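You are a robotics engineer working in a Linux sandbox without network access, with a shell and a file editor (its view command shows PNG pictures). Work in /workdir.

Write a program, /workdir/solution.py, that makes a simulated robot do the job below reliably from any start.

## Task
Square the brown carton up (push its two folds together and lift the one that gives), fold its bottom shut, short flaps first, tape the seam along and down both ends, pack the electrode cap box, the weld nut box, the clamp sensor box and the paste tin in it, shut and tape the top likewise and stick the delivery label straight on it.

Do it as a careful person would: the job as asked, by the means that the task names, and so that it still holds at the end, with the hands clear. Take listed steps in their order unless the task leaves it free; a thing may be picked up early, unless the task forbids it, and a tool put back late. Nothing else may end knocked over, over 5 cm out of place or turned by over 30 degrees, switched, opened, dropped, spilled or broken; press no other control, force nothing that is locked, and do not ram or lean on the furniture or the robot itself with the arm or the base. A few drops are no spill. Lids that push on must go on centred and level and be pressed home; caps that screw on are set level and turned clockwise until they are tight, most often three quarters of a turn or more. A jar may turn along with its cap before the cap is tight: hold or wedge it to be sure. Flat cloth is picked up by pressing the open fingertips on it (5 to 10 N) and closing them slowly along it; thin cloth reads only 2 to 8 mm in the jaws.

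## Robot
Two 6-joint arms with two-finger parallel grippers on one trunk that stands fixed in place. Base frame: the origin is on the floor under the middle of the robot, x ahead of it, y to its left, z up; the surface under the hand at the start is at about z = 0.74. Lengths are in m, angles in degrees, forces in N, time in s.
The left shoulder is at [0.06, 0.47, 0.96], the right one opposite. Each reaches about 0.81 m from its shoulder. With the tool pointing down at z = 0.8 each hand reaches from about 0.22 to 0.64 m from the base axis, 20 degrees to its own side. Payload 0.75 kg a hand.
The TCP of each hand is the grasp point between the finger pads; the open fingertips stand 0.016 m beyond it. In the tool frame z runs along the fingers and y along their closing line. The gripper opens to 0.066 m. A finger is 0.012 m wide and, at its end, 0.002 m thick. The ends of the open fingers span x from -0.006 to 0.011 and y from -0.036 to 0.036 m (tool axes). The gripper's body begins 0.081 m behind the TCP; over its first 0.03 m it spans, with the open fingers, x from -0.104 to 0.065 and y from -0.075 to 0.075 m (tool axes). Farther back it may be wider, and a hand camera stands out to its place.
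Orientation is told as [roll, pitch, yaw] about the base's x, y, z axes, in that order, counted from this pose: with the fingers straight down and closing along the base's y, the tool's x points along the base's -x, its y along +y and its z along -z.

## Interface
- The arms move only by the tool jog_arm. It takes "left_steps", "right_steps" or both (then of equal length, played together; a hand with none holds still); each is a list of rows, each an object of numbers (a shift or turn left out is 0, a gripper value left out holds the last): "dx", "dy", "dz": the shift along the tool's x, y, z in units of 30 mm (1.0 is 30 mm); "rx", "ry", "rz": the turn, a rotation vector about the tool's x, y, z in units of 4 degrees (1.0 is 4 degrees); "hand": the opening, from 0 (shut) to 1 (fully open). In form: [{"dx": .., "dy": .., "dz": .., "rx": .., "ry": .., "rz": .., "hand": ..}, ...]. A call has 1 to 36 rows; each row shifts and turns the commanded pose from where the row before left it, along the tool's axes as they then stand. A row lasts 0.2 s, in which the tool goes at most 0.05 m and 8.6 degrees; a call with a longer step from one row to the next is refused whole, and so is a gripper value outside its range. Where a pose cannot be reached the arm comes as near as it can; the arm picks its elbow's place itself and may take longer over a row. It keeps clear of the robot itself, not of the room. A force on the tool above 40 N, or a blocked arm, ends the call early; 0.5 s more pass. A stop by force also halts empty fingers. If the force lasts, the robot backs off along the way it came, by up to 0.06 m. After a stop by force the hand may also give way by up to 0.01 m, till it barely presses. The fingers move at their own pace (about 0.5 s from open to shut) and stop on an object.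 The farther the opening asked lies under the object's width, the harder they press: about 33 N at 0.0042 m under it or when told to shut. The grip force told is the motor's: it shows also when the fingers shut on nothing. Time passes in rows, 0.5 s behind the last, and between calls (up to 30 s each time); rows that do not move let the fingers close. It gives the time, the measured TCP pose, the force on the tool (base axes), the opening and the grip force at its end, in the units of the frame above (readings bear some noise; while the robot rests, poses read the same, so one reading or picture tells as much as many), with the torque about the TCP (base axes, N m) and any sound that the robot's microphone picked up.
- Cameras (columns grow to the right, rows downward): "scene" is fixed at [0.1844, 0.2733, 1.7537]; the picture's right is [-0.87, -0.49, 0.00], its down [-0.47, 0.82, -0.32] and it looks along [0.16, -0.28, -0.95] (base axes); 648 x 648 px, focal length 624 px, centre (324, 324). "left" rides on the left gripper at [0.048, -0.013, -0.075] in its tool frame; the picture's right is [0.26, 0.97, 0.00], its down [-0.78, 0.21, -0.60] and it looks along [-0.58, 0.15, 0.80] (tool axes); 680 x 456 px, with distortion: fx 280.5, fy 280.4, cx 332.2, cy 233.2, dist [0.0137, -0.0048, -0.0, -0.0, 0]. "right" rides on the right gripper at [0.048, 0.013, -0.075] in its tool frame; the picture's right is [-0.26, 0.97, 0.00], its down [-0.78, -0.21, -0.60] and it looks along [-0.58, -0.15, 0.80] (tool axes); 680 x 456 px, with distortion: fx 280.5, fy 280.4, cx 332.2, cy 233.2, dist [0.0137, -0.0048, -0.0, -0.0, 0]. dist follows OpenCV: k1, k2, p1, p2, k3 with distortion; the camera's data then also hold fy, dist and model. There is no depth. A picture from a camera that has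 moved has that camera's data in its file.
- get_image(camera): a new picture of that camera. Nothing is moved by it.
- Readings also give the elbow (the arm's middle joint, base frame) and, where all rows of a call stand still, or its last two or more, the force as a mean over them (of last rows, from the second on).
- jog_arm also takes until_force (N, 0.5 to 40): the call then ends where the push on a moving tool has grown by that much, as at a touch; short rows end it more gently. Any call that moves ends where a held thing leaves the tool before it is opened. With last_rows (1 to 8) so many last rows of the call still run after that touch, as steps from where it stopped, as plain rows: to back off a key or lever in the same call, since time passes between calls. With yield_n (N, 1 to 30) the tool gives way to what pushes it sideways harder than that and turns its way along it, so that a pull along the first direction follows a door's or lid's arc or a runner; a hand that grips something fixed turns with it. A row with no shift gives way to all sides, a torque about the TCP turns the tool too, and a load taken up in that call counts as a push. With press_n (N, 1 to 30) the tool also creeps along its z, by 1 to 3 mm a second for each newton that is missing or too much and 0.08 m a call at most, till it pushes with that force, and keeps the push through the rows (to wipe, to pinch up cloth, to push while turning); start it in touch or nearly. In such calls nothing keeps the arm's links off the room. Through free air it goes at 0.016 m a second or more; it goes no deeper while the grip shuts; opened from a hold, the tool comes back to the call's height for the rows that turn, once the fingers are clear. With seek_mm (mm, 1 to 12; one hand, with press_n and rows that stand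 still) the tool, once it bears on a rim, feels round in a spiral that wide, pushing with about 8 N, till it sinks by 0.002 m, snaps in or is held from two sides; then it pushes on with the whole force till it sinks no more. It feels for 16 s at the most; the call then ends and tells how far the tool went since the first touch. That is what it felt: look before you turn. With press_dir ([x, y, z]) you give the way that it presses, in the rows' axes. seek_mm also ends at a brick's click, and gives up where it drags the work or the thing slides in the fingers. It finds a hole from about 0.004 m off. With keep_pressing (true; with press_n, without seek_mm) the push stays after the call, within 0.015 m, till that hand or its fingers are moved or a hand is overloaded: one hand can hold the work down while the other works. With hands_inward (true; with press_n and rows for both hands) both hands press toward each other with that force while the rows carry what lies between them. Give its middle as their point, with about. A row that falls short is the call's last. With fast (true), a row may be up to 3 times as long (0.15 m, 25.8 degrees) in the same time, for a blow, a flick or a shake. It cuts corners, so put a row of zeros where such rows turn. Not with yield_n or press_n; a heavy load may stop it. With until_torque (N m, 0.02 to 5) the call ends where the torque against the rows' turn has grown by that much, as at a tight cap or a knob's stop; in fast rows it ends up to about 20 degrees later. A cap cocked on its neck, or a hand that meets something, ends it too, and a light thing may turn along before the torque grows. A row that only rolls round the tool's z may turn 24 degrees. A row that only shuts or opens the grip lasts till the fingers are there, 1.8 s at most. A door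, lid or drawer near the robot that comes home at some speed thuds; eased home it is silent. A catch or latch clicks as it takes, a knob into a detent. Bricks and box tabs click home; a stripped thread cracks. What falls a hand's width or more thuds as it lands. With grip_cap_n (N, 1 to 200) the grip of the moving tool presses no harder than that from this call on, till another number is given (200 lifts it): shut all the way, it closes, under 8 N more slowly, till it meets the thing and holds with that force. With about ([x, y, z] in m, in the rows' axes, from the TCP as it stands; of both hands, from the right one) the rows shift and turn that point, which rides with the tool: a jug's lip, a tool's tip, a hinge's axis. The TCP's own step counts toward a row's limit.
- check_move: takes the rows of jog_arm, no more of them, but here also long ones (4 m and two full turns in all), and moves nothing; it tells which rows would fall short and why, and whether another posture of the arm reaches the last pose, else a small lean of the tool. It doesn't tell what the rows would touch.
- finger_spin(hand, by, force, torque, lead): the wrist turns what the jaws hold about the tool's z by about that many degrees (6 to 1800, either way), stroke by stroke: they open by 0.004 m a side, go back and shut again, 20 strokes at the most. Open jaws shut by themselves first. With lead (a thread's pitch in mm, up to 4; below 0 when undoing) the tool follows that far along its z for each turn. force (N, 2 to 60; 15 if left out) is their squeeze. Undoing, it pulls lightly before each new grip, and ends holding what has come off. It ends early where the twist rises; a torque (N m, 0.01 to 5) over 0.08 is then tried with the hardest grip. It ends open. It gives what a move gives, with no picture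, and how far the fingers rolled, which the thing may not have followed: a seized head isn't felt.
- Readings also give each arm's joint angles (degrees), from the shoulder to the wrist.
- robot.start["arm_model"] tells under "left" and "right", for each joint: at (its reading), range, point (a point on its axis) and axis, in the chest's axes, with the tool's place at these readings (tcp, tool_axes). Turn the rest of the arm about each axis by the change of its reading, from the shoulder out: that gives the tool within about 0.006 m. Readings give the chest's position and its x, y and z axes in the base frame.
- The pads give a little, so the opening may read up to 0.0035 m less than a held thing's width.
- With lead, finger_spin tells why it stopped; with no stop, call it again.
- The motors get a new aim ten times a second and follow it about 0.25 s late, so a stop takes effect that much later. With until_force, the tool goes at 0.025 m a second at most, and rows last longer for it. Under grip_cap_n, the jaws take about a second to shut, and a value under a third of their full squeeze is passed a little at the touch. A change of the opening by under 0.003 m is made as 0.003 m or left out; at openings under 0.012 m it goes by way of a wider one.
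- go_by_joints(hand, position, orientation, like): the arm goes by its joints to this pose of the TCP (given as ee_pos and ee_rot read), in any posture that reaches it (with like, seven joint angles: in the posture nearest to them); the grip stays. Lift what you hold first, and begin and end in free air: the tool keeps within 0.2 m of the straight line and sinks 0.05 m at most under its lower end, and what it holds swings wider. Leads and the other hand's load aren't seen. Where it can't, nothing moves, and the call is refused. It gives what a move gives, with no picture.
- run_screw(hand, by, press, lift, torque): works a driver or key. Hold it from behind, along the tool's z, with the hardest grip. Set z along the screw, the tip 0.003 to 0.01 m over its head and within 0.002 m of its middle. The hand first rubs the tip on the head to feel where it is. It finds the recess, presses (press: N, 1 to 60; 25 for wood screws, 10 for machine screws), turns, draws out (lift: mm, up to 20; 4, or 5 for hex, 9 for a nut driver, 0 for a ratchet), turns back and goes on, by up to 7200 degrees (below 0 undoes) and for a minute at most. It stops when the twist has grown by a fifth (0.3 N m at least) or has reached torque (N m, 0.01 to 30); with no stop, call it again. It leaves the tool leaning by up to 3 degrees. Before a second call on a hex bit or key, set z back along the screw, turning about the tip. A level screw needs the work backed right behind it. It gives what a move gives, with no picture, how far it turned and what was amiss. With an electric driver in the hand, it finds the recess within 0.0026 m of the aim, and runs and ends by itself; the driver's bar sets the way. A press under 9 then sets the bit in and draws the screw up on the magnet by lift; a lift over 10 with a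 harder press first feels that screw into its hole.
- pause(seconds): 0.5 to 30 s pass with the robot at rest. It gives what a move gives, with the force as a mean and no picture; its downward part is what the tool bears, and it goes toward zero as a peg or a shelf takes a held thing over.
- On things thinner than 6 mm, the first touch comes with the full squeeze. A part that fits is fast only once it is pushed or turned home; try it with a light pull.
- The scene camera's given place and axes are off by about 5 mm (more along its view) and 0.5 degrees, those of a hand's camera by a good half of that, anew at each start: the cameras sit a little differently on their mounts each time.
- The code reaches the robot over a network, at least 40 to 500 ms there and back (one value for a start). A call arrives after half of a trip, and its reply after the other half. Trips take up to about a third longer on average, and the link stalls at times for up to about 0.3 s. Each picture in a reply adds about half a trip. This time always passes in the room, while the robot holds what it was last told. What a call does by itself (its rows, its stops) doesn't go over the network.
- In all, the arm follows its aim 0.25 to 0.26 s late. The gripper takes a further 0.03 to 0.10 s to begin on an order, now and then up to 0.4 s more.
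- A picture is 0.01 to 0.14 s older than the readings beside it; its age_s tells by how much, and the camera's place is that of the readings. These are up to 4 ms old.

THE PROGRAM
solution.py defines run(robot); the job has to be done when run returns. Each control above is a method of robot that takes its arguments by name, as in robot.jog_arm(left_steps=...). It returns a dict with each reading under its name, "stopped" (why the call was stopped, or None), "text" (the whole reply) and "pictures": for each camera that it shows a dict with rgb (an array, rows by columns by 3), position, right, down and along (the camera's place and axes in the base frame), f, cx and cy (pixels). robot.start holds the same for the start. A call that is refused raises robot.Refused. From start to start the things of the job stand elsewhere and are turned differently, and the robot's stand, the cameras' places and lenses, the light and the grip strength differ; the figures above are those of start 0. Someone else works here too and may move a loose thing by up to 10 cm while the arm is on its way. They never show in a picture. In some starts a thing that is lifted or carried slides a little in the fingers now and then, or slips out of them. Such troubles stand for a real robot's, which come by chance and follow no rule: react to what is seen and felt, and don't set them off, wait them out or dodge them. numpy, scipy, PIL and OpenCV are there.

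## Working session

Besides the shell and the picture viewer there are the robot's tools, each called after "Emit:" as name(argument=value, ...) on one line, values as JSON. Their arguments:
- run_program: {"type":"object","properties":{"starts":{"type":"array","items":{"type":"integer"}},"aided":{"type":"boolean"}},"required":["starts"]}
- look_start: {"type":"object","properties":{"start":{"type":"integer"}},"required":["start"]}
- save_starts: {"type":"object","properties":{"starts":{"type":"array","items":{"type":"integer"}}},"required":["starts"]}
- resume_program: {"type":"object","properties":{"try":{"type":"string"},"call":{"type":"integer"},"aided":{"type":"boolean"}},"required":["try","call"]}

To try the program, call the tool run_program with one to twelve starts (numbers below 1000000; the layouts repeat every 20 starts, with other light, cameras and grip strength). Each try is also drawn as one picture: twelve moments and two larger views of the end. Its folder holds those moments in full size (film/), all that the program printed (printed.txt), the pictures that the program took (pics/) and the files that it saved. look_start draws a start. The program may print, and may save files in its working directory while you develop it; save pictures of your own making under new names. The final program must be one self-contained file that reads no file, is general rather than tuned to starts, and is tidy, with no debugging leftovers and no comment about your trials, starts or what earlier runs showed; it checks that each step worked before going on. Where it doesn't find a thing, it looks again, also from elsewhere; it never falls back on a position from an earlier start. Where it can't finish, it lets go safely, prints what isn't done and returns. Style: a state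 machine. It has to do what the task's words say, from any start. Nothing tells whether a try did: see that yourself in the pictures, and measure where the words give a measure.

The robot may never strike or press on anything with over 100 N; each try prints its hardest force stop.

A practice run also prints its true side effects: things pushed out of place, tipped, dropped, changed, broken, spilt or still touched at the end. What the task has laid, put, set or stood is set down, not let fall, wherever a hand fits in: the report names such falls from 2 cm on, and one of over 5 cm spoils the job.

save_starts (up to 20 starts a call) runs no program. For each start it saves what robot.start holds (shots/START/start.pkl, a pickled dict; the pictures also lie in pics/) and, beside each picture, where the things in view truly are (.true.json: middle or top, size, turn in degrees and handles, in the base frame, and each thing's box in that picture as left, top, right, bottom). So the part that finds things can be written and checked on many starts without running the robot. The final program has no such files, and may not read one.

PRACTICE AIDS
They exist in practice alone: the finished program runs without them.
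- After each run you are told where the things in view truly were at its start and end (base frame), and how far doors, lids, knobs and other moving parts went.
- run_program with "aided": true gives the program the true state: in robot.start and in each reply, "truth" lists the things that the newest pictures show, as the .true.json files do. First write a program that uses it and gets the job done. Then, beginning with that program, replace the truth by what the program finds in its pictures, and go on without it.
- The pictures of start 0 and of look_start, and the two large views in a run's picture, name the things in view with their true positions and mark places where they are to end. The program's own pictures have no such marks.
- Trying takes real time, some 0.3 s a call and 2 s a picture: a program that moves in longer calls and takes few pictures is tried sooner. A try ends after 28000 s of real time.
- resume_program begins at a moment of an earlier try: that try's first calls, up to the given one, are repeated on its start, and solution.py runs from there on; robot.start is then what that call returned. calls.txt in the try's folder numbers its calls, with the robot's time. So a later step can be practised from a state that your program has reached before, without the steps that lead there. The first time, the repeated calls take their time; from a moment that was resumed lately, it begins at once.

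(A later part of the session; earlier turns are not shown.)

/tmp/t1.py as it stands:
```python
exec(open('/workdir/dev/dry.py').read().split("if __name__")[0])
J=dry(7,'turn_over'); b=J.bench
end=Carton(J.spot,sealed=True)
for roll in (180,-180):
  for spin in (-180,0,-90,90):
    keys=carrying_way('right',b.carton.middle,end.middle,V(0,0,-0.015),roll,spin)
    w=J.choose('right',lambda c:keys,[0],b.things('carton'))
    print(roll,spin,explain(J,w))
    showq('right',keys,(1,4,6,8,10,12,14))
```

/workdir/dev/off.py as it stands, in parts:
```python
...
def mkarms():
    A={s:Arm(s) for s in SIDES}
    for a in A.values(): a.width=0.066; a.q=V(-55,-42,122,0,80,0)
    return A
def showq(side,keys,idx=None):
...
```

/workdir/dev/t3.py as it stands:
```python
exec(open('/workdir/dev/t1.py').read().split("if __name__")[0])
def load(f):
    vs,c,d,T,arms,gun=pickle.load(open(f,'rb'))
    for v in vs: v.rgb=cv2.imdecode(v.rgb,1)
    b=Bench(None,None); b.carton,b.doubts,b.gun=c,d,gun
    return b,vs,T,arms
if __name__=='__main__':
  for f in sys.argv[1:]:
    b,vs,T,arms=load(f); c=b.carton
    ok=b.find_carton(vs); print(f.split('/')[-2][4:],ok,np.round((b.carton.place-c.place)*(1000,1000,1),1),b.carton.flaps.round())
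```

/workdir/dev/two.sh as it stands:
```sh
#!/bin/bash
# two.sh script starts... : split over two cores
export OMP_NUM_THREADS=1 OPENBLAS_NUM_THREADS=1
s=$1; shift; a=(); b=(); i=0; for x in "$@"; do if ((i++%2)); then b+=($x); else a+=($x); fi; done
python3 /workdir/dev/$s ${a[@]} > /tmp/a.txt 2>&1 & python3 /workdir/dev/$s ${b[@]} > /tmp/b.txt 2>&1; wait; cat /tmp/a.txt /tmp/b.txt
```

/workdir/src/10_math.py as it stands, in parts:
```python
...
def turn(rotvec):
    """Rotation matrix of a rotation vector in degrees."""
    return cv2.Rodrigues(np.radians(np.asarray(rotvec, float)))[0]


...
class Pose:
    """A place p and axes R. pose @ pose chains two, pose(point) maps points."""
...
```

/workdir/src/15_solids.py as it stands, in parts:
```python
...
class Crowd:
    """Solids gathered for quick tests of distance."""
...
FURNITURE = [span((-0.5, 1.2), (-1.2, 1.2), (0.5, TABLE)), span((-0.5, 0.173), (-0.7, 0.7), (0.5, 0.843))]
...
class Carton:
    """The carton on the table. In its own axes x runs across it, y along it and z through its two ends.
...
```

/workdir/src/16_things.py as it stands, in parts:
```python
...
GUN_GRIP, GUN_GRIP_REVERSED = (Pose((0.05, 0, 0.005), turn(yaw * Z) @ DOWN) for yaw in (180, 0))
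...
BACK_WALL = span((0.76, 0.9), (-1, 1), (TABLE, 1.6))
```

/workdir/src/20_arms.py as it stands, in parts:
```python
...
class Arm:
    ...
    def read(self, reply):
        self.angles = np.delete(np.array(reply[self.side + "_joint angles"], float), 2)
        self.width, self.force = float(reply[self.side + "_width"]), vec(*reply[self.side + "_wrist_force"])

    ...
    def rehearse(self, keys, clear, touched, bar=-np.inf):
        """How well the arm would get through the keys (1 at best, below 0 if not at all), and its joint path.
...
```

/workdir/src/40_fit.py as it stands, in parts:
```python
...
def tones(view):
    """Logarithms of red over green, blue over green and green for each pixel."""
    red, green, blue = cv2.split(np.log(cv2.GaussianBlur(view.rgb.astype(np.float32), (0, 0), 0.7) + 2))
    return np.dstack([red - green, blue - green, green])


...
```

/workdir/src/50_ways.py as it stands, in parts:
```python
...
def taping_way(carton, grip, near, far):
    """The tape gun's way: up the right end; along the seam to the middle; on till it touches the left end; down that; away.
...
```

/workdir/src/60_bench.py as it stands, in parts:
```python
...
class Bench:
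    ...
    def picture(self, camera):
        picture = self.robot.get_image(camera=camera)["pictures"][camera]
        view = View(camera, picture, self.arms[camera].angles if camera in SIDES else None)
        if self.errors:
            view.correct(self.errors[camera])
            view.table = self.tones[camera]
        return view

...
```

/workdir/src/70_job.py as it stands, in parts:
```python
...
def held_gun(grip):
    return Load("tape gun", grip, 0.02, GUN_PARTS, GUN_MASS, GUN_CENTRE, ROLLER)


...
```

```bash
cd /workdir; for s in 0 9 6 11 2 4 8 10 15; do echo "--- $s"; grep -E "== |carton ok" runs/102_start$s/log.txt | awk '/== /{st=$NF} /carton ok/{ if (st!=last) print st, $0; last=st}' | sed -n '4,14p' | cut -c1-150 | grep -E "fold_short|pack|tape|turn|fold_long" | sed 's/carton ok//; s/t\[.*//; s/b\[.*//' | awk '{print $1,$2,$4,$8}' | tr '\n' ';'; echo; done; cat dev/dr.sh; cat dev/off.py; cat dev/t1.py | head -30
```

```text
--- 0
fold_short #122 (372,-195,12.5) (368,-193,12.8);fold_long #138 (362,-199,14.6) (357,-198,14.2);tape #172 (368,-199,13.9) (365,-200,13.5);check_tape #203 (374,-204,15.6) (370,-202,15.9);turn_over #213 (373,-203,15.3) (370,-202,15.9);pack #222 (376,-194,9.6) (371,-194,9.9);fold_short #387 (376,-195,10.2) (371,-194,9.9);fold_long #406 (360,-194,8.4) (357,-196,8.7);
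--- 9
fold_short #174 (373,-196,13.9) (374,-197,13.9);fold_long #192 (345,-201,14.1) (349,-202,13.8);tape #227 (350,-203,12.4) (355,-204,12.6);check_tape #258 (354,-207,14.0) (357,-207,13.8);turn_over #268 (353,-206,14.1) (357,-207,13.8);pack #277 (380,-195,9.8) (381,-195,9.9);fold_short #452 (379,-195,9.6) (381,-195,9.9);fold_long #470 (371,-196,7.1) (374,-198,7.1);
--- 6
fold_short #139 (370,-211,15.1) (369,-212,14.7);fold_long #155 (359,-212,17.0) (357,-214,16.0);tape #189 (361,-213,15.0) (361,-216,14.7);check_tape #220 (365,-217,16.2) (365,-216,16.3);turn_over #230 (365,-216,16.3) (365,-216,16.3);pack #239 (380,-209,10.2) (379,-211,10.4);fold_short #417 (381,-208,10.2) (379,-210,10.4);fold_long #435 (373,-212,8.6) (372,-214,8.2);tape #471 (371,-212,7.2) (370,-215,7.0);
--- 11
fold_short #173 (370,-211,15.4) (368,-213,15.5);fold_long #191 (358,-213,16.8) (355,-214,15.9);tape #226 (361,-213,16.1) (361,-214,15.5);check_tape #257 (386,-222,25.4) (383,-222,25.3);turn_over #267 (385,-222,25.8) (383,-222,25.3);pack #276 (378,-211,9.9) (375,-212,10.0);fold_short #437 (378,-211,10.1) (374,-212,10.2);fold_long #455 (371,-213,8.6) (368,-215,8.2);tape #491 (371,-213,8.3) (368,-215,8.3);
--- 2
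fold_short #140 (371,-192,15.4) (368,-194,15.2);fold_long #158 (349,-198,15.9) (349,-200,15.9);tape #193 (351,-201,14.4) (349,-202,13.8);check_tape #224 (356,-203,15.8) (354,-204,15.5);turn_over #234 (355,-202,16.2) (354,-204,15.5);pack #243 (379,-193,9.9) (375,-196,9.9);fold_short #433 (379,-193,10.0) (375,-196,9.9);fold_long #451 (365,-196,9.4) (363,-198,9.2);tape #487 (365,-197,9.0) (363,-198,9.2);check_tape #518 (365,-197,8.7) (363,-198,9.2);
--- 4
fold_short #139 (377,-196,12.2) (368,-194,12.5);fold_long #157 (357,-199,13.4) (348,-198,12.8);tape #192 (361,-201,11.5) (353,-200,11.4);check_tape #223 (362,-203,11.9) (354,-201,12.1);turn_over #235 (362,-203,12.1) (354,-201,12.1);pack #246 (381,-195,10.2) (372,-194,10.2);fold_short #424 (380,-195,10.3) (372,-194,10.9);fold_long #440 (372,-198,9.4) (364,-197,9.5);tape #475 (372,-199,8.7) (364,-198,8.7);check_tape #505 (372,-199,8.7) (364,-198,8.7);
--- 8
fold_short #139 (372,-175,18.1) (366,-176,17.9);fold_long #155 (365,-180,19.3) (358,-180,18.0);tape #190 (371,-177,18.1) (368,-177,18.4);check_tape #221 (374,-179,19.8) (370,-180,19.9);turn_over #231 (374,-180,19.6) (370,-180,19.9);pack #240 (382,-174,13.4) (376,-174,13.5);fold_short #446 (380,-174,13.8) (376,-175,14.0);fold_long #462 (375,-180,11.6) (370,-179,11.2);tape #500 (376,-178,11.9) (370,-178,11.6);check_tape #531 (376,-178,11.7) (370,-178,11.6);
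--- 10
fold_short #169 (369,-208,14.8) (369,-209,14.2);fold_long #185 (357,-210,16.1) (358,-211,14.6);tape #219 (361,-213,13.5) (365,-215,13.0);check_tape #279 (366,-219,14.1) (367,-218,13.9);turn_over #291 (365,-218,14.2) (367,-218,13.9);pack #302 (379,-209,10.8) (379,-210,10.9);fold_short #448 (379,-209,10.7) (380,-210,11.1);fold_long #466 (365,-214,11.2) (367,-215,10.9);tape #502 (364,-214,9.9) (366,-216,9.7);check_tape #533 (364,-215,9.6) (366,-216,9.7);
--- 15
fold_short #145 (376,-197,12.8) (373,-193,13.2);fold_long #163 (355,-200,13.6) (354,-196,13.3);tape #198 (359,-203,12.2) (359,-200,12.1);check_tape #229 (364,-206,13.6) (363,-202,13.8);turn_over #241 (364,-206,13.7) (363,-202,13.8);pack #252 (381,-196,9.9) (379,-192,10.4);fold_short #413 (381,-196,10.1) (378,-192,10.4);fold_long #429 (370,-198,9.3) (368,-194,9.2);tape #464 (370,-197,8.4) (368,-195,8.9);check_tape #495 (370,-199,8.5) (368,-195,8.5);
LIM=${LIM:-0.4} /workdir/dev/two.sh dry.py "$@" | grep -v -E 'slack|slant' | sed -E 's/ (pack|clear): >[a-z]+( >[a-z]+)*//g; s/ r0.4table@8.9//g; s/ rows[0-9]+//; s/, /,/g' | cut -c1-170
import glob,sys,time,os,pickle,json
for f in sorted(glob.glob('/workdir/src/*.py')): exec(open(f).read())
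np.set_printoptions(precision=4,suppress=True,linewidth=200)
V=vec
def mkarms():
    A={s:Arm(s) for s in SIDES}
    for a in A.values(): a.width=0.066; a.q=V(-55,-42,122,0,80,0)
    return A
def showq(side,keys,idx=None):
    for b in (0,1):
        near=None; out=[]
        for i,k in enumerate(keys):
            o=postures(side,k.pose)
            if not o: out.append('FAR'); continue
            q=o[b] if near is None else min(o,key=lambda q:np.abs(wrap(q-near)).sum()); near=q
            if idx is None or i in idx: out.append(str(q.round().astype(int).tolist()).replace(' ',''))
        print(side[0],b,' '.join(out))
exec(open('/workdir/dev/off.py').read())
from PIL import Image
import types
m=types.ModuleType('sol'); m.__dict__.update(globals()); sys.modules['sol']=m
def loadview(J,f):
    cam=f[:-4].split('_')[-1]
    j=json.load(open(f[:-4]+'.json')); j['rgb']=np.array(Image.open(f).convert('RGB'))
    v=View(cam,j)
    if cam in SIDES: v.angles=min(postures(cam,v.told@CAMERA_ON_TOOL[cam].inverse()),key=lambda q:-q[4])
    v.correct(J.bench.errors[cam]); v.table=J.bench.tones[cam]
    return v
if __name__=='__main__':
    d='/workdir/runs/094_start12/'
    J,n,st=pickle.load(open(d+'state_85.pkl','rb'))
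    vs=[loadview(J,d+'pics/'+f) for f in ('115_scene.png','117_right.png','116_left.png')]
    J.arms.left.angles=vs[2].angles
    g=J.arms.left.load.grip
    for sub_ in (vs[:2],vs[:1],vs[1:2],vs):
        J.bench.find_label_grip(sub_,g)
    g2=Pose(LABEL_PINCH+(0.004,0,0),turn(18*Z))@Pose(-LABEL_PINCH)@g
    r=J.bench.find_label_grip(vs[:2],g2); print(r.gap(g))
    c=J.bench.carton
    pl=level((*c.wall('back').p[:2], c.wall('back').p[2]+CARD/2), c.place[2]-90)
    vs=[loadview(J,d+'pics/'+f) for f in ('185_scene.png','186_right.png')]
    r=J.bench.find_stuck_label(vs,pl); print(place_of(pl),place_of(r))
```

```bash
cd /workdir; cat > /tmp/a.py <<'E'
exec(open('/workdir/dev/off.py').read())
A=mkarms(); arm=A['right']
def tm(spot,sealed,droop,near,far,show=False):
    c=Carton(spot,sealed=sealed,flaps=[90]*4)
    grip=GUN_GRIP@Pose(R=turn(droop*Y))
    keys=sum(taping_way(c,grip,near,far),[])
    a=copy.copy(arm); a.load=held_gun(grip); a.width=0.02
    m,path=a.rehearse(keys,Crowd([BACK_WALL]),Crowd(FURNITURE))
    if show: showq('right',keys,[0,1,3,5,6,7,8,9,11,13,24,25,26,27,28,29])
    return m
for droop in (0,20,43):
  for sealed in (True,False):
    print('droop',droop,'sealed',sealed)
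    tm((0.365,-0.2,8),sealed,droop,-50,60,True)
    for yaw in (0,5,10,15,20,25):
        print('  yaw',yaw,[round(max(tm((x,y,yaw),sealed,droop,n,f) for f in (60,52) for n in (-50,-43)),1) for x,y in ((0.35,-0.2),(0.375,-0.2),(0.4,-0.2),(0.375,-0.17),(0.375,-0.23))])
E
python /tmp/a.py 2>&1 | sed 's/np.float64//g'
```

```text
droop 0 sealed True
r 0 [-29,29,157,143,95,-134] [-20,34,159,151,101,-136] [-20,9,162,152,82,-126] [22,-23,161,-162,50,-177] [35,-20,159,-146,54,164] [61,-6,146,-120,67,151] [73,9,125,-108,73,142] [77,17,110,-103,74,117] [82,38,82,-98,76,78] [83,50,73,-98,77,63] [83,55,70,-99,78,66] [83,54,72,-99,78,67] [83,55,70,-99,78,66] [83,49,73,-98,77,78] [82,37,83,-98,76,95] [79,14,95,-96,72,110]
r 1 [-29,29,157,-37,-95,46] [-20,34,159,-29,-101,44] [-20,9,162,-28,-82,54] [22,-23,161,18,-50,3] [35,-20,159,34,-54,-16] [61,-6,146,60,-67,-29] [73,9,125,72,-73,-38] [77,17,110,77,-74,-63] [82,38,82,82,-76,-102] [83,50,73,82,-77,-117] [83,55,70,81,-78,-114] [83,54,72,81,-78,-113] [83,55,70,81,-78,-114] [83,49,73,82,-77,-102] [82,37,83,82,-76,-85] [79,14,95,84,-72,-70]
  yaw 0 [-inf, -inf, -inf, -inf, -inf]
  yaw 5 [-inf, -inf, (0.2), -inf, (-0.0)]
  yaw 10 [(-0.1), (0.3), (0.7), (0.2), (0.5)]
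  yaw 15 [(0.4), (0.7), (0.9), (0.6), (0.8)]
  yaw 20 [0.6, 0.6, (0.9), 0.6, 0.6]
  yaw 25 [0.6, 0.6, 0.6, 0.6, 0.6]
droop 0 sealed False
r 0 [-29,1,159,141,74,-117] [-20,2,162,151,76,-123] [-20,-19,159,145,55,-108] [22,-39,150,-146,26,164] [35,-35,149,-128,35,138] [61,-19,137,-110,58,129] [73,-1,118,-102,68,125] [77,9,103,-98,71,102] [82,31,78,-95,75,66] [83,41,71,-96,76,53] [83,46,70,-97,77,57] [83,45,72,-97,77,58] [83,46,70,-97,77,57] [83,41,71,-96,76,67] [82,30,77,-95,75,82] [79,10,83,-91,71,94]
r 1 [-29,1,159,-39,-74,63] [-20,2,162,-29,-76,57] [-20,-19,159,-35,-55,72] [22,-39,150,34,-26,-16] [35,-35,149,52,-35,-42] [61,-19,137,70,-58,-51] [73,-1,118,78,-68,-55] [77,9,103,82,-71,-78] [82,31,78,85,-75,-114] [83,41,71,84,-76,-127] [83,46,70,83,-77,-123] [83,45,72,83,-77,-122] [83,46,70,83,-77,-123] [83,41,71,84,-76,-113] [82,30,77,85,-75,-98] [79,10,83,89,-71,-86]
  yaw 0 [-inf, (0.2), (0.6), (-0.7), (0.3)]
  yaw 5 [(0.3), (0.7), (0.9), (0.6), (0.8)]
  yaw 10 [(0.8), (0.9), (0.9), (0.9), (0.9)]
  yaw 15 [(0.9), (0.9), (0.9), (0.9), (0.9)]
  yaw 20 [(0.9), (0.9), (0.9), (0.9), (0.9)]
  yaw 25 [(0.9), (0.9), (0.9), (0.9), (0.9)]
droop 20 sealed True
r 0 [-38,17,150,115,71,-116] [-32,19,154,123,73,-122] [-32,-1,154,116,63,-103] [14,-34,152,-176,9,-168] [31,-31,150,-109,21,123] [58,-17,139,-94,44,121] [71,1,120,-86,56,120] [77,13,101,-78,67,96] [82,44,62,-77,85,59] [83,61,44,-80,90,43] [84,66,40,-80,90,45] [83,64,44,-80,90,47] [84,66,40,-80,90,45] [83,56,50,-77,86,58] [82,38,68,-74,78,76] [77,11,85,-71,68,89]
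r 1 [-38,17,150,-65,-71,64] [-32,19,154,-57,-73,58] [-32,-1,154,-64,-63,77] [14,-34,152,4,-9,12] [31,-31,150,71,-21,-57] [58,-17,139,86,-44,-59] [71,1,120,94,-56,-60] [77,13,101,102,-67,-84] [82,44,62,103,-85,-121] [83,61,44,100,-90,-137] [84,66,40,100,-90,-135] [83,64,44,100,-90,-133] [84,66,40,100,-90,-135] [83,56,50,103,-86,-122] [82,38,68,106,-78,-104] [77,11,85,109,-68,-91]
  yaw 0 [-inf, -inf, -inf, -inf, (0.2)]
  yaw 5 [(0.0), (-0.3), (-0.6), -inf, (0.6)]
  yaw 10 [(0.5), (0.8), (0.8), (-0.7), (0.6)]
  yaw 15 [(0.7), (0.6), (0.7), (0.7), (0.6)]
  yaw 20 [(0.6), (0.7), (0.7), (0.7), (0.6)]
  yaw 25 [(0.6), (0.7), (0.8), (0.7), (0.7)]
droop 20 sealed False
r 0 [-38,-5,148,105,63,-92] [-32,-6,153,113,61,-97] [-32,-20,147,101,55,-75] [14,-41,138,-3,12,19] [31,-38,136,-58,23,69] [58,-24,127,-75,46,95] [71,-5,110,-75,58,100] [77,9,90,-72,71,81] [82,40,52,-76,88,46] [83,56,36,-80,92,31] [84,59,37,-80,92,35] [83,57,41,-80,91,37] [84,59,37,-80,92,35] [83,51,42,-76,89,46] [82,35,57,-72,82,62] [77,12,68,-66,75,73]
r 1 [-38,-5,148,-75,-63,88] [-32,-6,153,-67,-61,83] [-32,-20,147,-79,-55,105] [14,-41,138,177,-12,-161] [31,-38,136,122,-23,-111] [58,-24,127,105,-46,-85] [71,-5,110,105,-58,-80] [77,9,90,108,-71,-99] [82,40,52,104,-88,-134] [83,56,36,100,-92,-149] [84,59,37,100,-92,-145] [83,57,41,100,-91,-143] [84,59,37,100,-92,-145] [83,51,42,104,-89,-134] [82,35,57,108,-82,-118] [77,12,68,114,-75,-107]
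  yaw 0 [-inf, -inf, -inf, -inf, (-0.6)]
  yaw 5 [(-0.8), (-1.2), (-1.8), -inf, (0.7)]
  yaw 10 [(0.6), (0.4), (0.3), -inf, (0.9)]
  yaw 15 [(0.9), (0.7), (0.5), (0.2), (0.7)]
  yaw 20 [(0.8), (0.5), (0.4), (0.5), (0.6)]
  yaw 25 [(0.6), (0.5), (0.4), (0.4), (0.5)]
droop 43 sealed True
r 0 [-40,13,136,82,64,-87] [-35,13,141,88,62,-92] [-35,-1,139,80,64,-74] [7,-30,136,23,28,-10] [25,-29,134,-18,29,31] [49,-18,126,-43,40,69] [64,-1,109,-48,50,83] [72,15,85,-49,72,72] FAR FAR FAR FAR FAR FAR FAR FAR FAR FAR FAR FAR FAR FAR FAR FAR FAR [78,47,38,-52,94,55] [72,15,67,-42,77,66]
r 1 [-40,13,136,-98,-64,93] [-35,13,141,-92,-62,88] [-35,-1,139,-100,-64,106] [7,-30,136,-157,-28,170] [25,-29,134,162,-29,-149] [49,-18,126,137,-40,-111] [64,-1,109,132,-50,-97] [72,15,85,131,-72,-108] FAR FAR FAR FAR FAR FAR FAR FAR FAR FAR FAR FAR FAR FAR FAR FAR FAR [78,47,38,128,-94,-125] [72,15,67,138,-77,-114]
  yaw 0 [-inf, -inf, -inf, -inf, -inf]
  yaw 5 [-inf, -inf, -inf, -inf, -inf]
  yaw 10 [-inf, -inf, -inf, -inf, (-1.4)]
  yaw 15 [(-2.0), -inf, -inf, -inf, (0.4)]
  yaw 20 [(0.2), (0.1), (-0.0), -inf, (1.0)]
  yaw 25 [(1.0), (1.0), (1.0), (-0.1), (1.0)]
droop 43 sealed False
r 0 [-40,-2,132,74,68,-67] [-35,-4,137,78,64,-70] [-35,-12,131,71,69,-54] [7,-33,121,15,45,0] [25,-31,119,-12,46,23] [49,-21,111,-33,53,55] [64,-4,95,-41,62,69] [72,14,70,-46,83,60] FAR FAR FAR FAR FAR FAR FAR FAR FAR FAR FAR FAR FAR FAR FAR FAR FAR FAR [72,23,37,-41,93,52]
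r 1 [-40,-2,132,-106,-68,113] [-35,-4,137,-102,-64,110] [-35,-12,131,-109,-69,126] [7,-33,121,-165,-45,180] [25,-31,119,168,-46,-157] [49,-21,111,147,-53,-125] [64,-4,95,139,-62,-111] [72,14,70,134,-83,-120] FAR FAR FAR FAR FAR FAR FAR FAR FAR FAR FAR FAR FAR FAR FAR FAR FAR FAR [72,23,37,139,-93,-128]
  yaw 0 [-inf, -inf, -inf, -inf, -inf]
  yaw 5 [-inf, -inf, -inf, -inf, -inf]
  yaw 10 [-inf, -inf, -inf, -inf, -inf]
  yaw 15 [-inf, -inf, -inf, -inf, (-0.9)]
  yaw 20 [(-1.3), (-1.4), (-1.8), -inf, (0.6)]
  yaw 25 [(0.4), (0.4), (0.4), -inf, (1.0)]
```

```bash
cd /workdir; sed -n '/== pack/,$p' runs/102_start12/log.txt | head -40 | cut -c1-200; grep -E "clamp" runs/102_start12/log.txt | head -3; grep -n "{'seam" runs/102_start*/log.txt | sed 's/np.float64//g; s/np.float32//g; s/[()]//g; s/, /,/g' | cut -c10-330 | grep -E "start2|start4"
```

```text
#223 t493 cpu33 pic94 == pack
   #228 t502 carton ok (377,-173,13.6) sp92 [4,0,2,2] | (380,-177,14.0) z792 sp88.1 b[90,90,90,90]
   #228 enter l 0.6 P[0,0,7][15,0,0]
   #231 t507 item ok clamp (270,74,-5.5) | [275,72,757] -5.0
   FAILED #233 the left hand has missed the clamp sensor box ['pack', 'move_item', 'take']
pack: the left hand has missed the clamp sensor box
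#233 t511 cpu33 pic99 == recover
#236 t516 cpu34 pic99 == pack
   #241 t521 carton ok (378,-174,13.5) sp92 [2,0,2,1] | (380,-177,14.0) z792 sp88.1 b[90,90,90,90]
   #241 enter l 0.6 P[0,0,7][15,0,0]
   #244 t525 item ok clamp (271,78,-5.7) | [275,76,757] -5.0
   FAILED #246 the left hand has missed the clamp sensor box ['pack', 'move_item', 'take']
pack: the left hand has missed the clamp sensor box
#246 t530 cpu34 pic104 == recover
#249 t534 cpu34 pic104 == pack
   #254 t539 carton ok (378,-174,13.4) sp93 [2,0,2,2] | (380,-177,14.0) z792 sp88.1 b[90,90,90,90]
   #254 enter l 0.5 P[0,0,7][15,0,0]
   #257 t543 item ok clamp (272,82,-6.4) | [276,80,757] -6.0
   FAILED #259 the left hand has missed the clamp sensor box ['pack', 'move_item', 'take']
pack: the left hand has missed the clamp sensor box
#259 t548 cpu35 pic109 == recover
#262 t552 cpu35 pic109 == pack
   #267 t557 carton ok (377,-174,13.5) sp93 [2,0,1,1] | (380,-177,14.0) z792 sp88.1 b[90,90,90,90]
   #267 enter l 0.4 P[0,0,7][15,0,0]
   #270 t561 item ok clamp (273,86,-7.2) | [277,84,757] -7.0
   FAILED #272 the left hand has missed the clamp sensor box ['pack', 'move_item', 'take']
pack: the left hand has missed the clamp sensor box
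#272 t566 cpu36 pic114 == give_up
   #278 t574 gun ok (340,-662,0.6) [[0.34, -0.664, 0.769]]
   #281 t576 gun ok (339,-661,0.2) [[0.34, -0.664, 0.769]]
   #281 enter r 1.0 (P[50,0,5][0,0,180],0)
   #285 t585 gun ok (340,-661,0.3) [[0.34, -0.664, 0.769]]
   #288 enter r 0.5 (P[50,0,5][0,0,180],0)
   #295 t606 gun ok (401,-649,-7.4) [[0.4, -0.651, 0.769]]
not done: pack the electrode cap box, pack the weld nut box, pack the clamp sensor box, pack the paste tin, shut and tape the top, stick the label on straight
end #297 t619 cpu37
   #34 t85 item ok clamp (271,75,-4.4) | [275,72,757] -5.0
   #231 t507 item ok clamp (270,74,-5.5) | [275,72,757] -5.0
   FAILED #233 the left hand has missed the clamp sensor box ['pack', 'move_item', 'take']
start2/log.txt:94:{'seam': [[0.38,0.4,0.09],[0.35,0.44,0.08],[0.31,0.45,0.13],[0.27,0.47,0.19],[0.24,0.51,0.3],[0.21,0.53,0.33],[0.18,0.55,0.38],[0.16,0.57,0.39]],'left end': [[0,0.45,0],[0,0.43,0]],'right end': [[0,0,0.32],[0,0,0.31]]}
start2/log.txt:199:{'seam': [[0.34,0.4,0.19],[0.32,0.43,0.17],[0.29,0.46,0.1],[0.26,0.49,0.08],[0.23,0.5,0.16],[0.21,0.53,0.3],[0.21,0.53,0.35],[0.18,0.53,0.34]],'left end': [[0,0.41,0],[0,0.4,0]],'right end': [[0,0,0.35],[0,0,0.02]]}
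start2/log.txt:233:{'seam': [[0.35,0.39,0.19],[0.34,0.42,0.18],[0.31,0.45,0.12],[0.28,0.47,0.08],[0.24,0.49,0.16],[0.21,0.52,0.31],[0.2,0.51,0.36],[0.19,0.52,0.34]],'left end': [[0,0.42,0],[0,0.38,0]],'right end': [[0,0,0.31],[0,0,0.02]]}
start2/log.txt:267:{'seam': [[0.36,0.39,0.2],[0.32,0.42,0.17],[0.3,0.45,0.11],[0.26,0.48,0.07],[0.24,0.5,0.16],[0.23,0.52,0.3],[0.21,0.52,0.35],[0.18,0.52,0.35]],'left end': [[0,0.43,0],[0,0.4,0]],'right end': [[0,0,0.33],[0,0,0.02]]}
start2/log.txt:301:{'seam': [[0.35,0.62,0.2],[0.31,0.42,0.17],[0.3,0.45,0.11],[0.29,0.48,0.08],[0.27,0.51,0.13],[0.25,0.51,0.16],[0.24,0.54,0.2],[0.22,0.54,0.21]],'left end': [[0,0.46,0],[0,0.45,0]],'right end': [[0,0,0.33],[0,0,0.01]]}
start4/log.txt:93:{'seam': [[0.56,0.41,0.1],[0.53,0.49,0.08],[0.5,0.52,0.1],[0.51,0.54,0.21],[0.47,0.57,0.29],[0.45,0.57,0.34],[0.42,0.58,0.4],[0.4,0.58,0.46]],'left end': [[0,0.4,0],[0,0.41,0]],'right end': [[0,0,0.36],[0,0,0.31]]}
start4/log.txt:190:{'seam': [[0.53,0.34,0.13],[0.51,0.38,0.09],[0.49,0.51,0.08],[0.46,0.54,0.17],[0.44,0.56,0.28],[0.42,0.57,0.35],[0.41,0.58,0.39],[0.39,0.58,0.38]],'left end': [[0,0.38,0],[0,0.34,0]],'right end': [[0,0,0.42],[0,0,0.38]]}
```

```bash
cd /workdir; ls runs/102_start2/pics | tail -12; sed -n 190,200p runs/102_start2/log.txt | cut -c1-150; sed -n 228,236p runs/102_start12/calls.txt; ls runs/102_start12/pics | sed -n 90,100p; cat dev/mont.py
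```

```text
716_right.json
716_right.png
719_scene.json
719_scene.png
720_left.json
720_left.png
721_right.json
721_right.png
723_scene.json
723_scene.png
724_right.json
724_right.png
   NOTE #500 t1047 heard: rip, snap, rip
    #501 f (363,-198,8.8) z792 sp87.9 b[90,90,90,90] t[90,90,90,90] [4,-3,17] [2,22,-12]
   NOTE #502 t1053 heard: snap
    #503 f (363,-198,8.8) z792 sp87.9 b[90,90,90,90] t[90,90,90,90] [3,-2,18] [3,16,-6]
    #505 s (363,-198,9.2) z792 sp87.9 b[90,90,90,90] t[90,90,90,90] [12,-12,-7] [1,13,-5]
#505 t1055 cpu37 pic182 == return_gun
   #505 enter r 0.9 (P[50,0,5][0,0,180],0)
#513 t1086 cpu37 pic182 == check_tape
   #518 t1091 carton ok (365,-197,8.7) sp92 [87,88,87,84] | (363,-198,9.2) z792 sp87.9 b[90,90,90,90] t[90,90,90,90]
{'seam': [[0.34, 0.4, 0.19], [0.32, 0.43, 0.17], [0.29, 0.46, 0.1], [0.26, 0.49, 0.08], [0.23, 0.5, 0.16], [0.21, 0.53, 0.3], [0.21, 0.53, 0.35], [0.1
hold_shut: there is no tape on the right end
228 502.8 s get_image
229 507.0 s jog_arm
230 507.1 s get_image
231 507.1 s get_image
232 510.4 s jog_arm
233 511.8 s jog_arm
234 512.8 s jog_arm
235 514.4 s jog_arm
236 516.0 s jog_arm
125_left.png
126_right.json
126_right.png
131_scene.json
131_scene.png
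132_left.json
132_left.png
133_right.json
133_right.png
137_scene.json
137_scene.png
import sys,glob
from PIL import Image
# usage: mont.py cols scale files...   (file may be name:l,t,r,b)
cols=int(sys.argv[1]); sc=float(sys.argv[2]); ims=[]
for f in sys.argv[3:]:
    c=None
    if ':' in f: f,c=f.split(':'); c=tuple(map(int,c.split(',')))
    for g in sorted(glob.glob(f)):
        im=Image.open(g).convert('RGB')
        if c: im=im.crop(c)
        ims.append(im.resize((int(im.width*sc),int(im.height*sc)),Image.LANCZOS))
w=max(i.width for i in ims); h=max(i.height for i in ims)
M=Image.new('RGB',(w*min(cols,len(ims)),h*((len(ims)+cols-1)//cols)))
for k,i in enumerate(ims): M.paste(i,((k%cols)*w,(k//cols)*h))
M.save('/workdir/v/a.png')
```

```bash
cd /workdir; ls runs/102_start2/pics | grep png | awk -F_ '$1>515 && $1<545' | tr '\n' ' '; ls runs/102_start12/pics | grep png | awk -F_ '$1>230 && $1<260' | tr '\n' ' '; grep -n get_image runs/102_start2/calls.txt | awk '$1>510' | head -0; python - <<'E'
exec(open('/workdir/dev/t3.py').read().split("if __name__=='__main__':\n  for")[0])
import glob
print(sorted(glob.glob('/workdir/runs/102_start2/carton_5*')))
E
```

```text
516_scene.png 518_scene.png 520_scene.png 523_scene.png 525_scene.png 527_scene.png 529_scene.png 531_scene.png 542_scene.png 543_left.png 544_right.png 233_scene.png 234_left.png 235_right.png 238_scene.png 239_left.png 240_right.png 244_scene.png 247_scene.png 248_left.png 249_right.png 251_scene.png 252_left.png ['/workdir/runs/102_start2/carton_518.pkl', '/workdir/runs/102_start2/carton_526.pkl', '/workdir/runs/102_start2/carton_543.pkl', '/workdir/runs/102_start2/carton_574.pkl', '/workdir/runs/102_start2/carton_582.pkl', '/workdir/runs/102_start2/carton_599.pkl']
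```

```bash
cd /workdir; ls runs/102_start2/pics | grep png | awk -F_ '$1>540 && $1<565' | tr '\n' ' '; python dev/mont.py 2 0.9 runs/102_start2/pics/55[01]_right.png runs/102_start2/pics/549_right.png runs/102_start2/pics/71[6]_right.png runs/102_start2/pics/721_right.png runs/102_start12/pics/248_left.png runs/102_start12/pics/252_left.png
```

```text
542_scene.png 543_left.png 544_right.png 547_scene.png 548_left.png 549_right.png 551_scene.png 552_left.png 554_scene.png 556_scene.png 557_right.png 559_scene.png 560_right.png 
```

View /workdir/v/a.png

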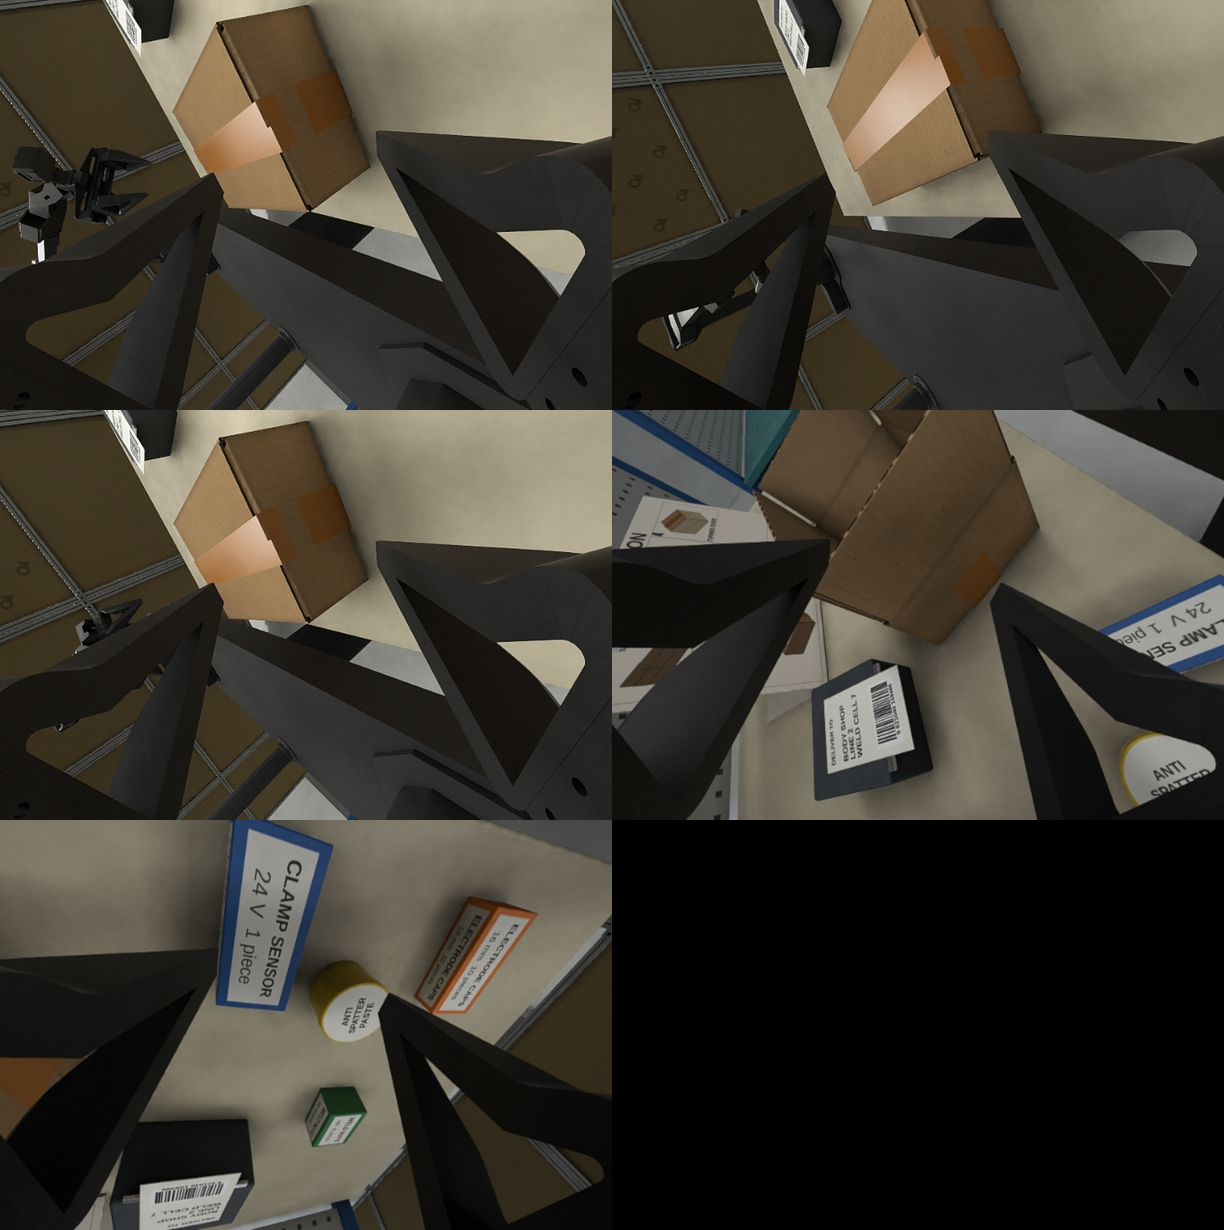

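```bash
cd /workdir; sed -n 176,194p runs/102_start2/log.txt | cut -c1-190; sed -n 210,226p runs/102_start2/log.txt | cut -c1-190;  grep -h "right end" runs/102_start*/log.txt | sed 's/np.float64//g; s/np.float32//g; s/[()]//g; s/, /,/g' | grep -o "'left end.*"
```

```text
#481 t997 cpu36 pic171 == tape
   #481 enter r 0.0 (-43,60)
   #487 t1010 carton ok (365,-197,9.0) sp93 [90,84,88,85] | (363,-198,9.2) z792 sp87.9 b[90,90,90,90] t[90,90,90,90]
   #487 t1010 grip ok [-1,-2,3] [ 0.2 -0.3 -0.6]
   #487 enter r 0.0 (-43,60)
   NOTE #489 t1019 heard: rip, snap, rip
    #490 f (363,-198,9.2) z792 sp87.9 b[90,90,90,90] t[90,90,90,90] [0,-3,24] [3,1,-17]
   NOTE #491 t1023 heard: rip, rip, rip
    #492 f (363,-198,9.2) z792 sp87.9 b[90,90,90,90] t[90,90,90,90] [0,-3,24] [-1,-6,9]
    #494 s (363,-198,9.2) z792 sp87.9 b[90,90,90,90] t[90,90,90,90] [8,-12,-6] [0,-5,9]
   #494 enter l 0.5 (0.06,-30,70)
    #497 f (363,-198,9.2) z792 sp87.9 b[90,90,90,90] t[90,90,90,90] [-8,8,19] [0,-3,8]
   NOTE #498 t1040 heard: rip, rip, rip, rip
    #499 f (363,-198,8.7) z792 sp87.9 b[90,90,90,90] t[90,90,90,90] [-6,4,19] [2,22,-11]
   NOTE #500 t1047 heard: rip, snap, rip
    #501 f (363,-198,8.8) z792 sp87.9 b[90,90,90,90] t[90,90,90,90] [4,-3,17] [2,22,-12]
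   NOTE #502 t1053 heard: snap
    #503 f (363,-198,8.8) z792 sp87.9 b[90,90,90,90] t[90,90,90,90] [3,-2,18] [3,16,-6]
    #505 s (363,-198,9.2) z792 sp87.9 b[90,90,90,90] t[90,90,90,90] [12,-12,-7] [1,13,-5]
#537 t1117 cpu39 pic195 == tape
   #537 enter r 0.0 (-43,60)
   #543 t1129 carton ok (367,-200,8.9) sp92 [90,88,87,82] | (364,-201,8.7) z792 sp87.9 b[90,90,90,90] t[90,90,90,90]
   #543 t1129 grip ok [-1,-2,3] [-0.  -0.  -0.6]
   #543 enter r 0.1 (-43,60)
   NOTE #545 t1139 heard: rip, snap, rip
    #546 f (364,-201,8.7) z792 sp87.9 b[90,90,90,90] t[90,90,90,90] [-4,8,29] [0,-1,-9]
   NOTE #547 t1143 heard: rip, rip, rip
    #548 f (364,-201,8.7) z792 sp87.9 b[90,90,90,90] t[90,90,90,90] [-4,9,30] [-2,-7,8]
    #550 s (364,-201,8.7) z792 sp87.9 b[90,90,90,90] t[90,90,90,90] [9,-14,-5] [-1,-6,8]
   #550 enter l 0.5 (0.06,-30,70)
    #553 f (364,-201,8.7) z792 sp87.9 b[90,90,90,90] t[90,90,90,90] [-2,4,19] [-1,-4,7]
   NOTE #554 t1160 heard: rip, rip, rip, rip
    #555 f (364,-201,8.5) z792 sp87.9 b[90,90,90,90] t[90,90,90,90] [-2,5,19] [2,23,-10]
   NOTE #556 t1167 heard: rip, snap, rip
    #557 f (364,-201,8.5) z792 sp87.9 b[90,90,90,90] t[90,90,90,90] [-3,3,20] [1,22,-12]
   NOTE #558 t1172 heard: snap
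'left end': [[0.43,0.49,0],[0.4,0.48,0]],'right end': [[0,0,0.32],[0,0,0.3]]}
'left end': [[0.25,0.48,0],[0.12,0.49,0]],'right end': [[0,0,0.37],[0,0,0.37]]}
'left end': [[0,0.41,0],[0,0.42,0]],'right end': [[0,0,0.43],[0,0,0.42]]}
'left end': [[0,0.43,0],[0,0.44,0]],'right end': [[0,0,0.4],[0,0,0.37]]}
'left end': [[0,0.39,0],[0,0.38,0]],'right end': [[0,0,0.41],[0,0,0.42]]}
'left end': [[0,0.41,0],[0,0.38,0]],'right end': [[0,0,0.42],[0,0,0.37]]}
'left end': [[0,0.42,0],[0,0.41,0]],'right end': [[0,0,0.42],[0,0,0.42]]}
'left end': [[0,0.45,0],[0,0.43,0]],'right end': [[0,0,0.32],[0,0,0.31]]}
'left end': [[0,0.41,0],[0,0.4,0]],'right end': [[0,0,0.35],[0,0,0.02]]}
'left end': [[0,0.42,0],[0,0.38,0]],'right end': [[0,0,0.31],[0,0,0.02]]}
'left end': [[0,0.43,0],[0,0.4,0]],'right end': [[0,0,0.33],[0,0,0.02]]}
'left end': [[0,0.46,0],[0,0.45,0]],'right end': [[0,0,0.33],[0,0,0.01]]}
'left end': [[0,0.4,0],[0,0.41,0]],'right end': [[0,0,0.36],[0,0,0.31]]}
'left end': [[0,0.38,0],[0,0.34,0]],'right end': [[0,0,0.42],[0,0,0.38]]}
'left end': [[0,0.43,0],[0,0.43,0]],'right end': [[0,0,0.41],[0,0,0.35]]}
'left end': [[0,0.45,0],[0,0.45,0]],'right end': [[0,0,0.4],[0,0,0.42]]}
'left end': [[0,0.34,0],[0,0.33,0]],'right end': [[0,0,0.45],[0,0,0.41]]}
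'left end': [[0,0.48,0],[0,0.49,0]],'right end': [[0,0,0.35],[0,0,0.35]]}
```

```bash
cd /workdir; for s in 0 2 4 6 8 9 10 11 12 15; do echo -n "$s: "; awk '/== tape/{t=1; printf "\n   T"} /== return_gun|== recover/{t=0} t&&/enter r/{printf " %s%s",$4,$5} t&&/heard/{sub(/.*heard: /,""); gsub(/rip/,"r"); gsub(/snap/,"S"); gsub(/, /,""); printf " %s",$0}' runs/102_start$s/log.txt; echo; done; grep -c . runs/102_start2/log.txt; ls runs/102_start2/pics | awk -F_ '$1>505 && $1<532' | grep png | tr '\n' ' '
```

```text
0: 
   T 0.9(-50,60) 0.9(-50,60) rr rrr rrr r S
   T -infNone
   T -infNone
   T -infNone
   T -infNone 1.0(P[50,0,5][0,0,180],0) 1.0(P[50,0,5][0,0,180],0) 0.6(P[50,0,5][0,0,180],15) 0.6(P[50,0,5][0,0,180],0) 0.6(P[50,0,5][0,0,180],15) 0.7(P[50,0,5][0,0,180],0) 0.6(P[50,0,5][0,0,180],15)
2: 
   T 0.9(-50,60) 0.9(-50,60) rr rrr rrrr r S
   T 0.0(-43,60) 0.0(-43,60) rSr rrr rrrr rSr S
   T 0.0(-43,60) 0.1(-43,60) rSr rrr rrrr rSr S
   T 0.0(-43,60) 0.1(-43,60) r rrr rrrr rSr S
   T 0.1(-43,60) 0.2(-43,60) rSr rrr rrrr rSr S
4: 
   T 0.9(-50,60) 0.9(-50,60) rr rrr rrrr S
   T 0.1(-43,60) 0.7(-43,60) rSrr rrr rrrr rSrr S
6: 
   T 0.9(-50,60) 0.9(-50,60) rr rrrr rrr r S
   T 0.1(-43,60)
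   T 0.1(-43,60)
   T 0.1(-43,60)
   T 0.1(-43,60) 1.0(P[50,0,5][0,0,180],0) 1.0(P[50,0,5][0,0,180],0) 0.8(P[50,0,5][0,0,180],20) 0.8(P[50,0,5][0,0,180],0) 0.8(P[50,0,5][0,0,180],20) 0.9(P[50,0,5][0,0,180],0) 0.8(P[50,0,5][0,0,180],20)
8: 
   T 0.9(-50,60) 0.9(-50,60) rr rrr rrr r S
   T 0.4(-43,60) 0.5(-43,60) rSrr rrr rrrr rSrr S
9: 
   T 0.9(-50,60) 0.9(-50,60) rr rrr rrrr r S
   T -infNone
10: 
   T 0.9(-50,60) 0.7(-50,60) rr
   T 0.9(-50,60) 0.9(-50,60) rr rrr rrr S
   T 0.2(-43,60) 0.6(-43,60) rSrr rrr rrrr rSrr S
11: 
   T 0.9(-50,60) 0.8(-50,60) rr rrr rrrr r S
   T 0.1(-43,60)
   T 0.1(-43,60)
   T 0.1(-43,60) 0.6(-50,52)
   T 0.1(-43,60) 0.6(-50,52) 1.0(P[50,0,5][0,0,180],0) 1.0(P[50,0,5][0,0,180],0) 0.7(P[50,0,5][0,0,180],5)
12: 
   T 0.9(-50,60) 0.9(-50,60) rr rrr rrr r S
15: 
   T 0.9(-50,60) 0.9(-50,60) rr rrr rrrr r S
   T 0.1(-43,60) 0.3(-43,60) rSrr rrr rrr rSr S
306
511_scene.png 512_left.png 513_right.png 516_scene.png 518_scene.png 520_scene.png 523_scene.png 525_scene.png 527_scene.png 529_scene.png 531_scene.png 
```

```bash
cd /workdir; cat > dev/pt.py <<'E'
import sys,glob,os
# pt.py RUN_START time cam [n]: first picture(s) of cam at or after sim time
d='/workdir/runs/'+sys.argv[1]; t=float(sys.argv[2]); cam=sys.argv[3]; skip=int(sys.argv[4]) if len(sys.argv)>4 else 0
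out=[]
for l in open(d+'/calls.txt'):
    w=l.split()
    if len(w)>3 and w[0].isdigit() and float(w[1])>=t:
        f='%s/pics/%03d_%s.png'%(d,int(w[0]),cam)
        if os.path.exists(f): out.append(f)
print(out[skip] if len(out)>skip else '')
E
F=""; for s in 4 8 10 15; do t=$(grep "== check_tape" runs/102_start$s/log.txt | tail -1 | sed 's/.* t\([0-9]*\) .*/\1/'); F="$F $(python dev/pt.py 102_start$s $t right 1):150,0,500,260 $(python dev/pt.py 102_start$s $t left 1):150,0,500,260"; done; echo $F; python dev/mont.py 4 1.1 $F
```

```text
/workdir/runs/102_start4/pics/532_right.png:150,0,500,260 /workdir/runs/102_start4/pics/531_left.png:150,0,500,260 /workdir/runs/102_start8/pics/557_right.png:150,0,500,260 /workdir/runs/102_start8/pics/561_left.png:150,0,500,260 /workdir/runs/102_start10/pics/559_right.png:150,0,500,260 /workdir/runs/102_start10/pics/563_left.png:150,0,500,260 /workdir/runs/102_start15/pics/525_right.png:150,0,500,260 /workdir/runs/102_start15/pics/524_left.png:150,0,500,260
```

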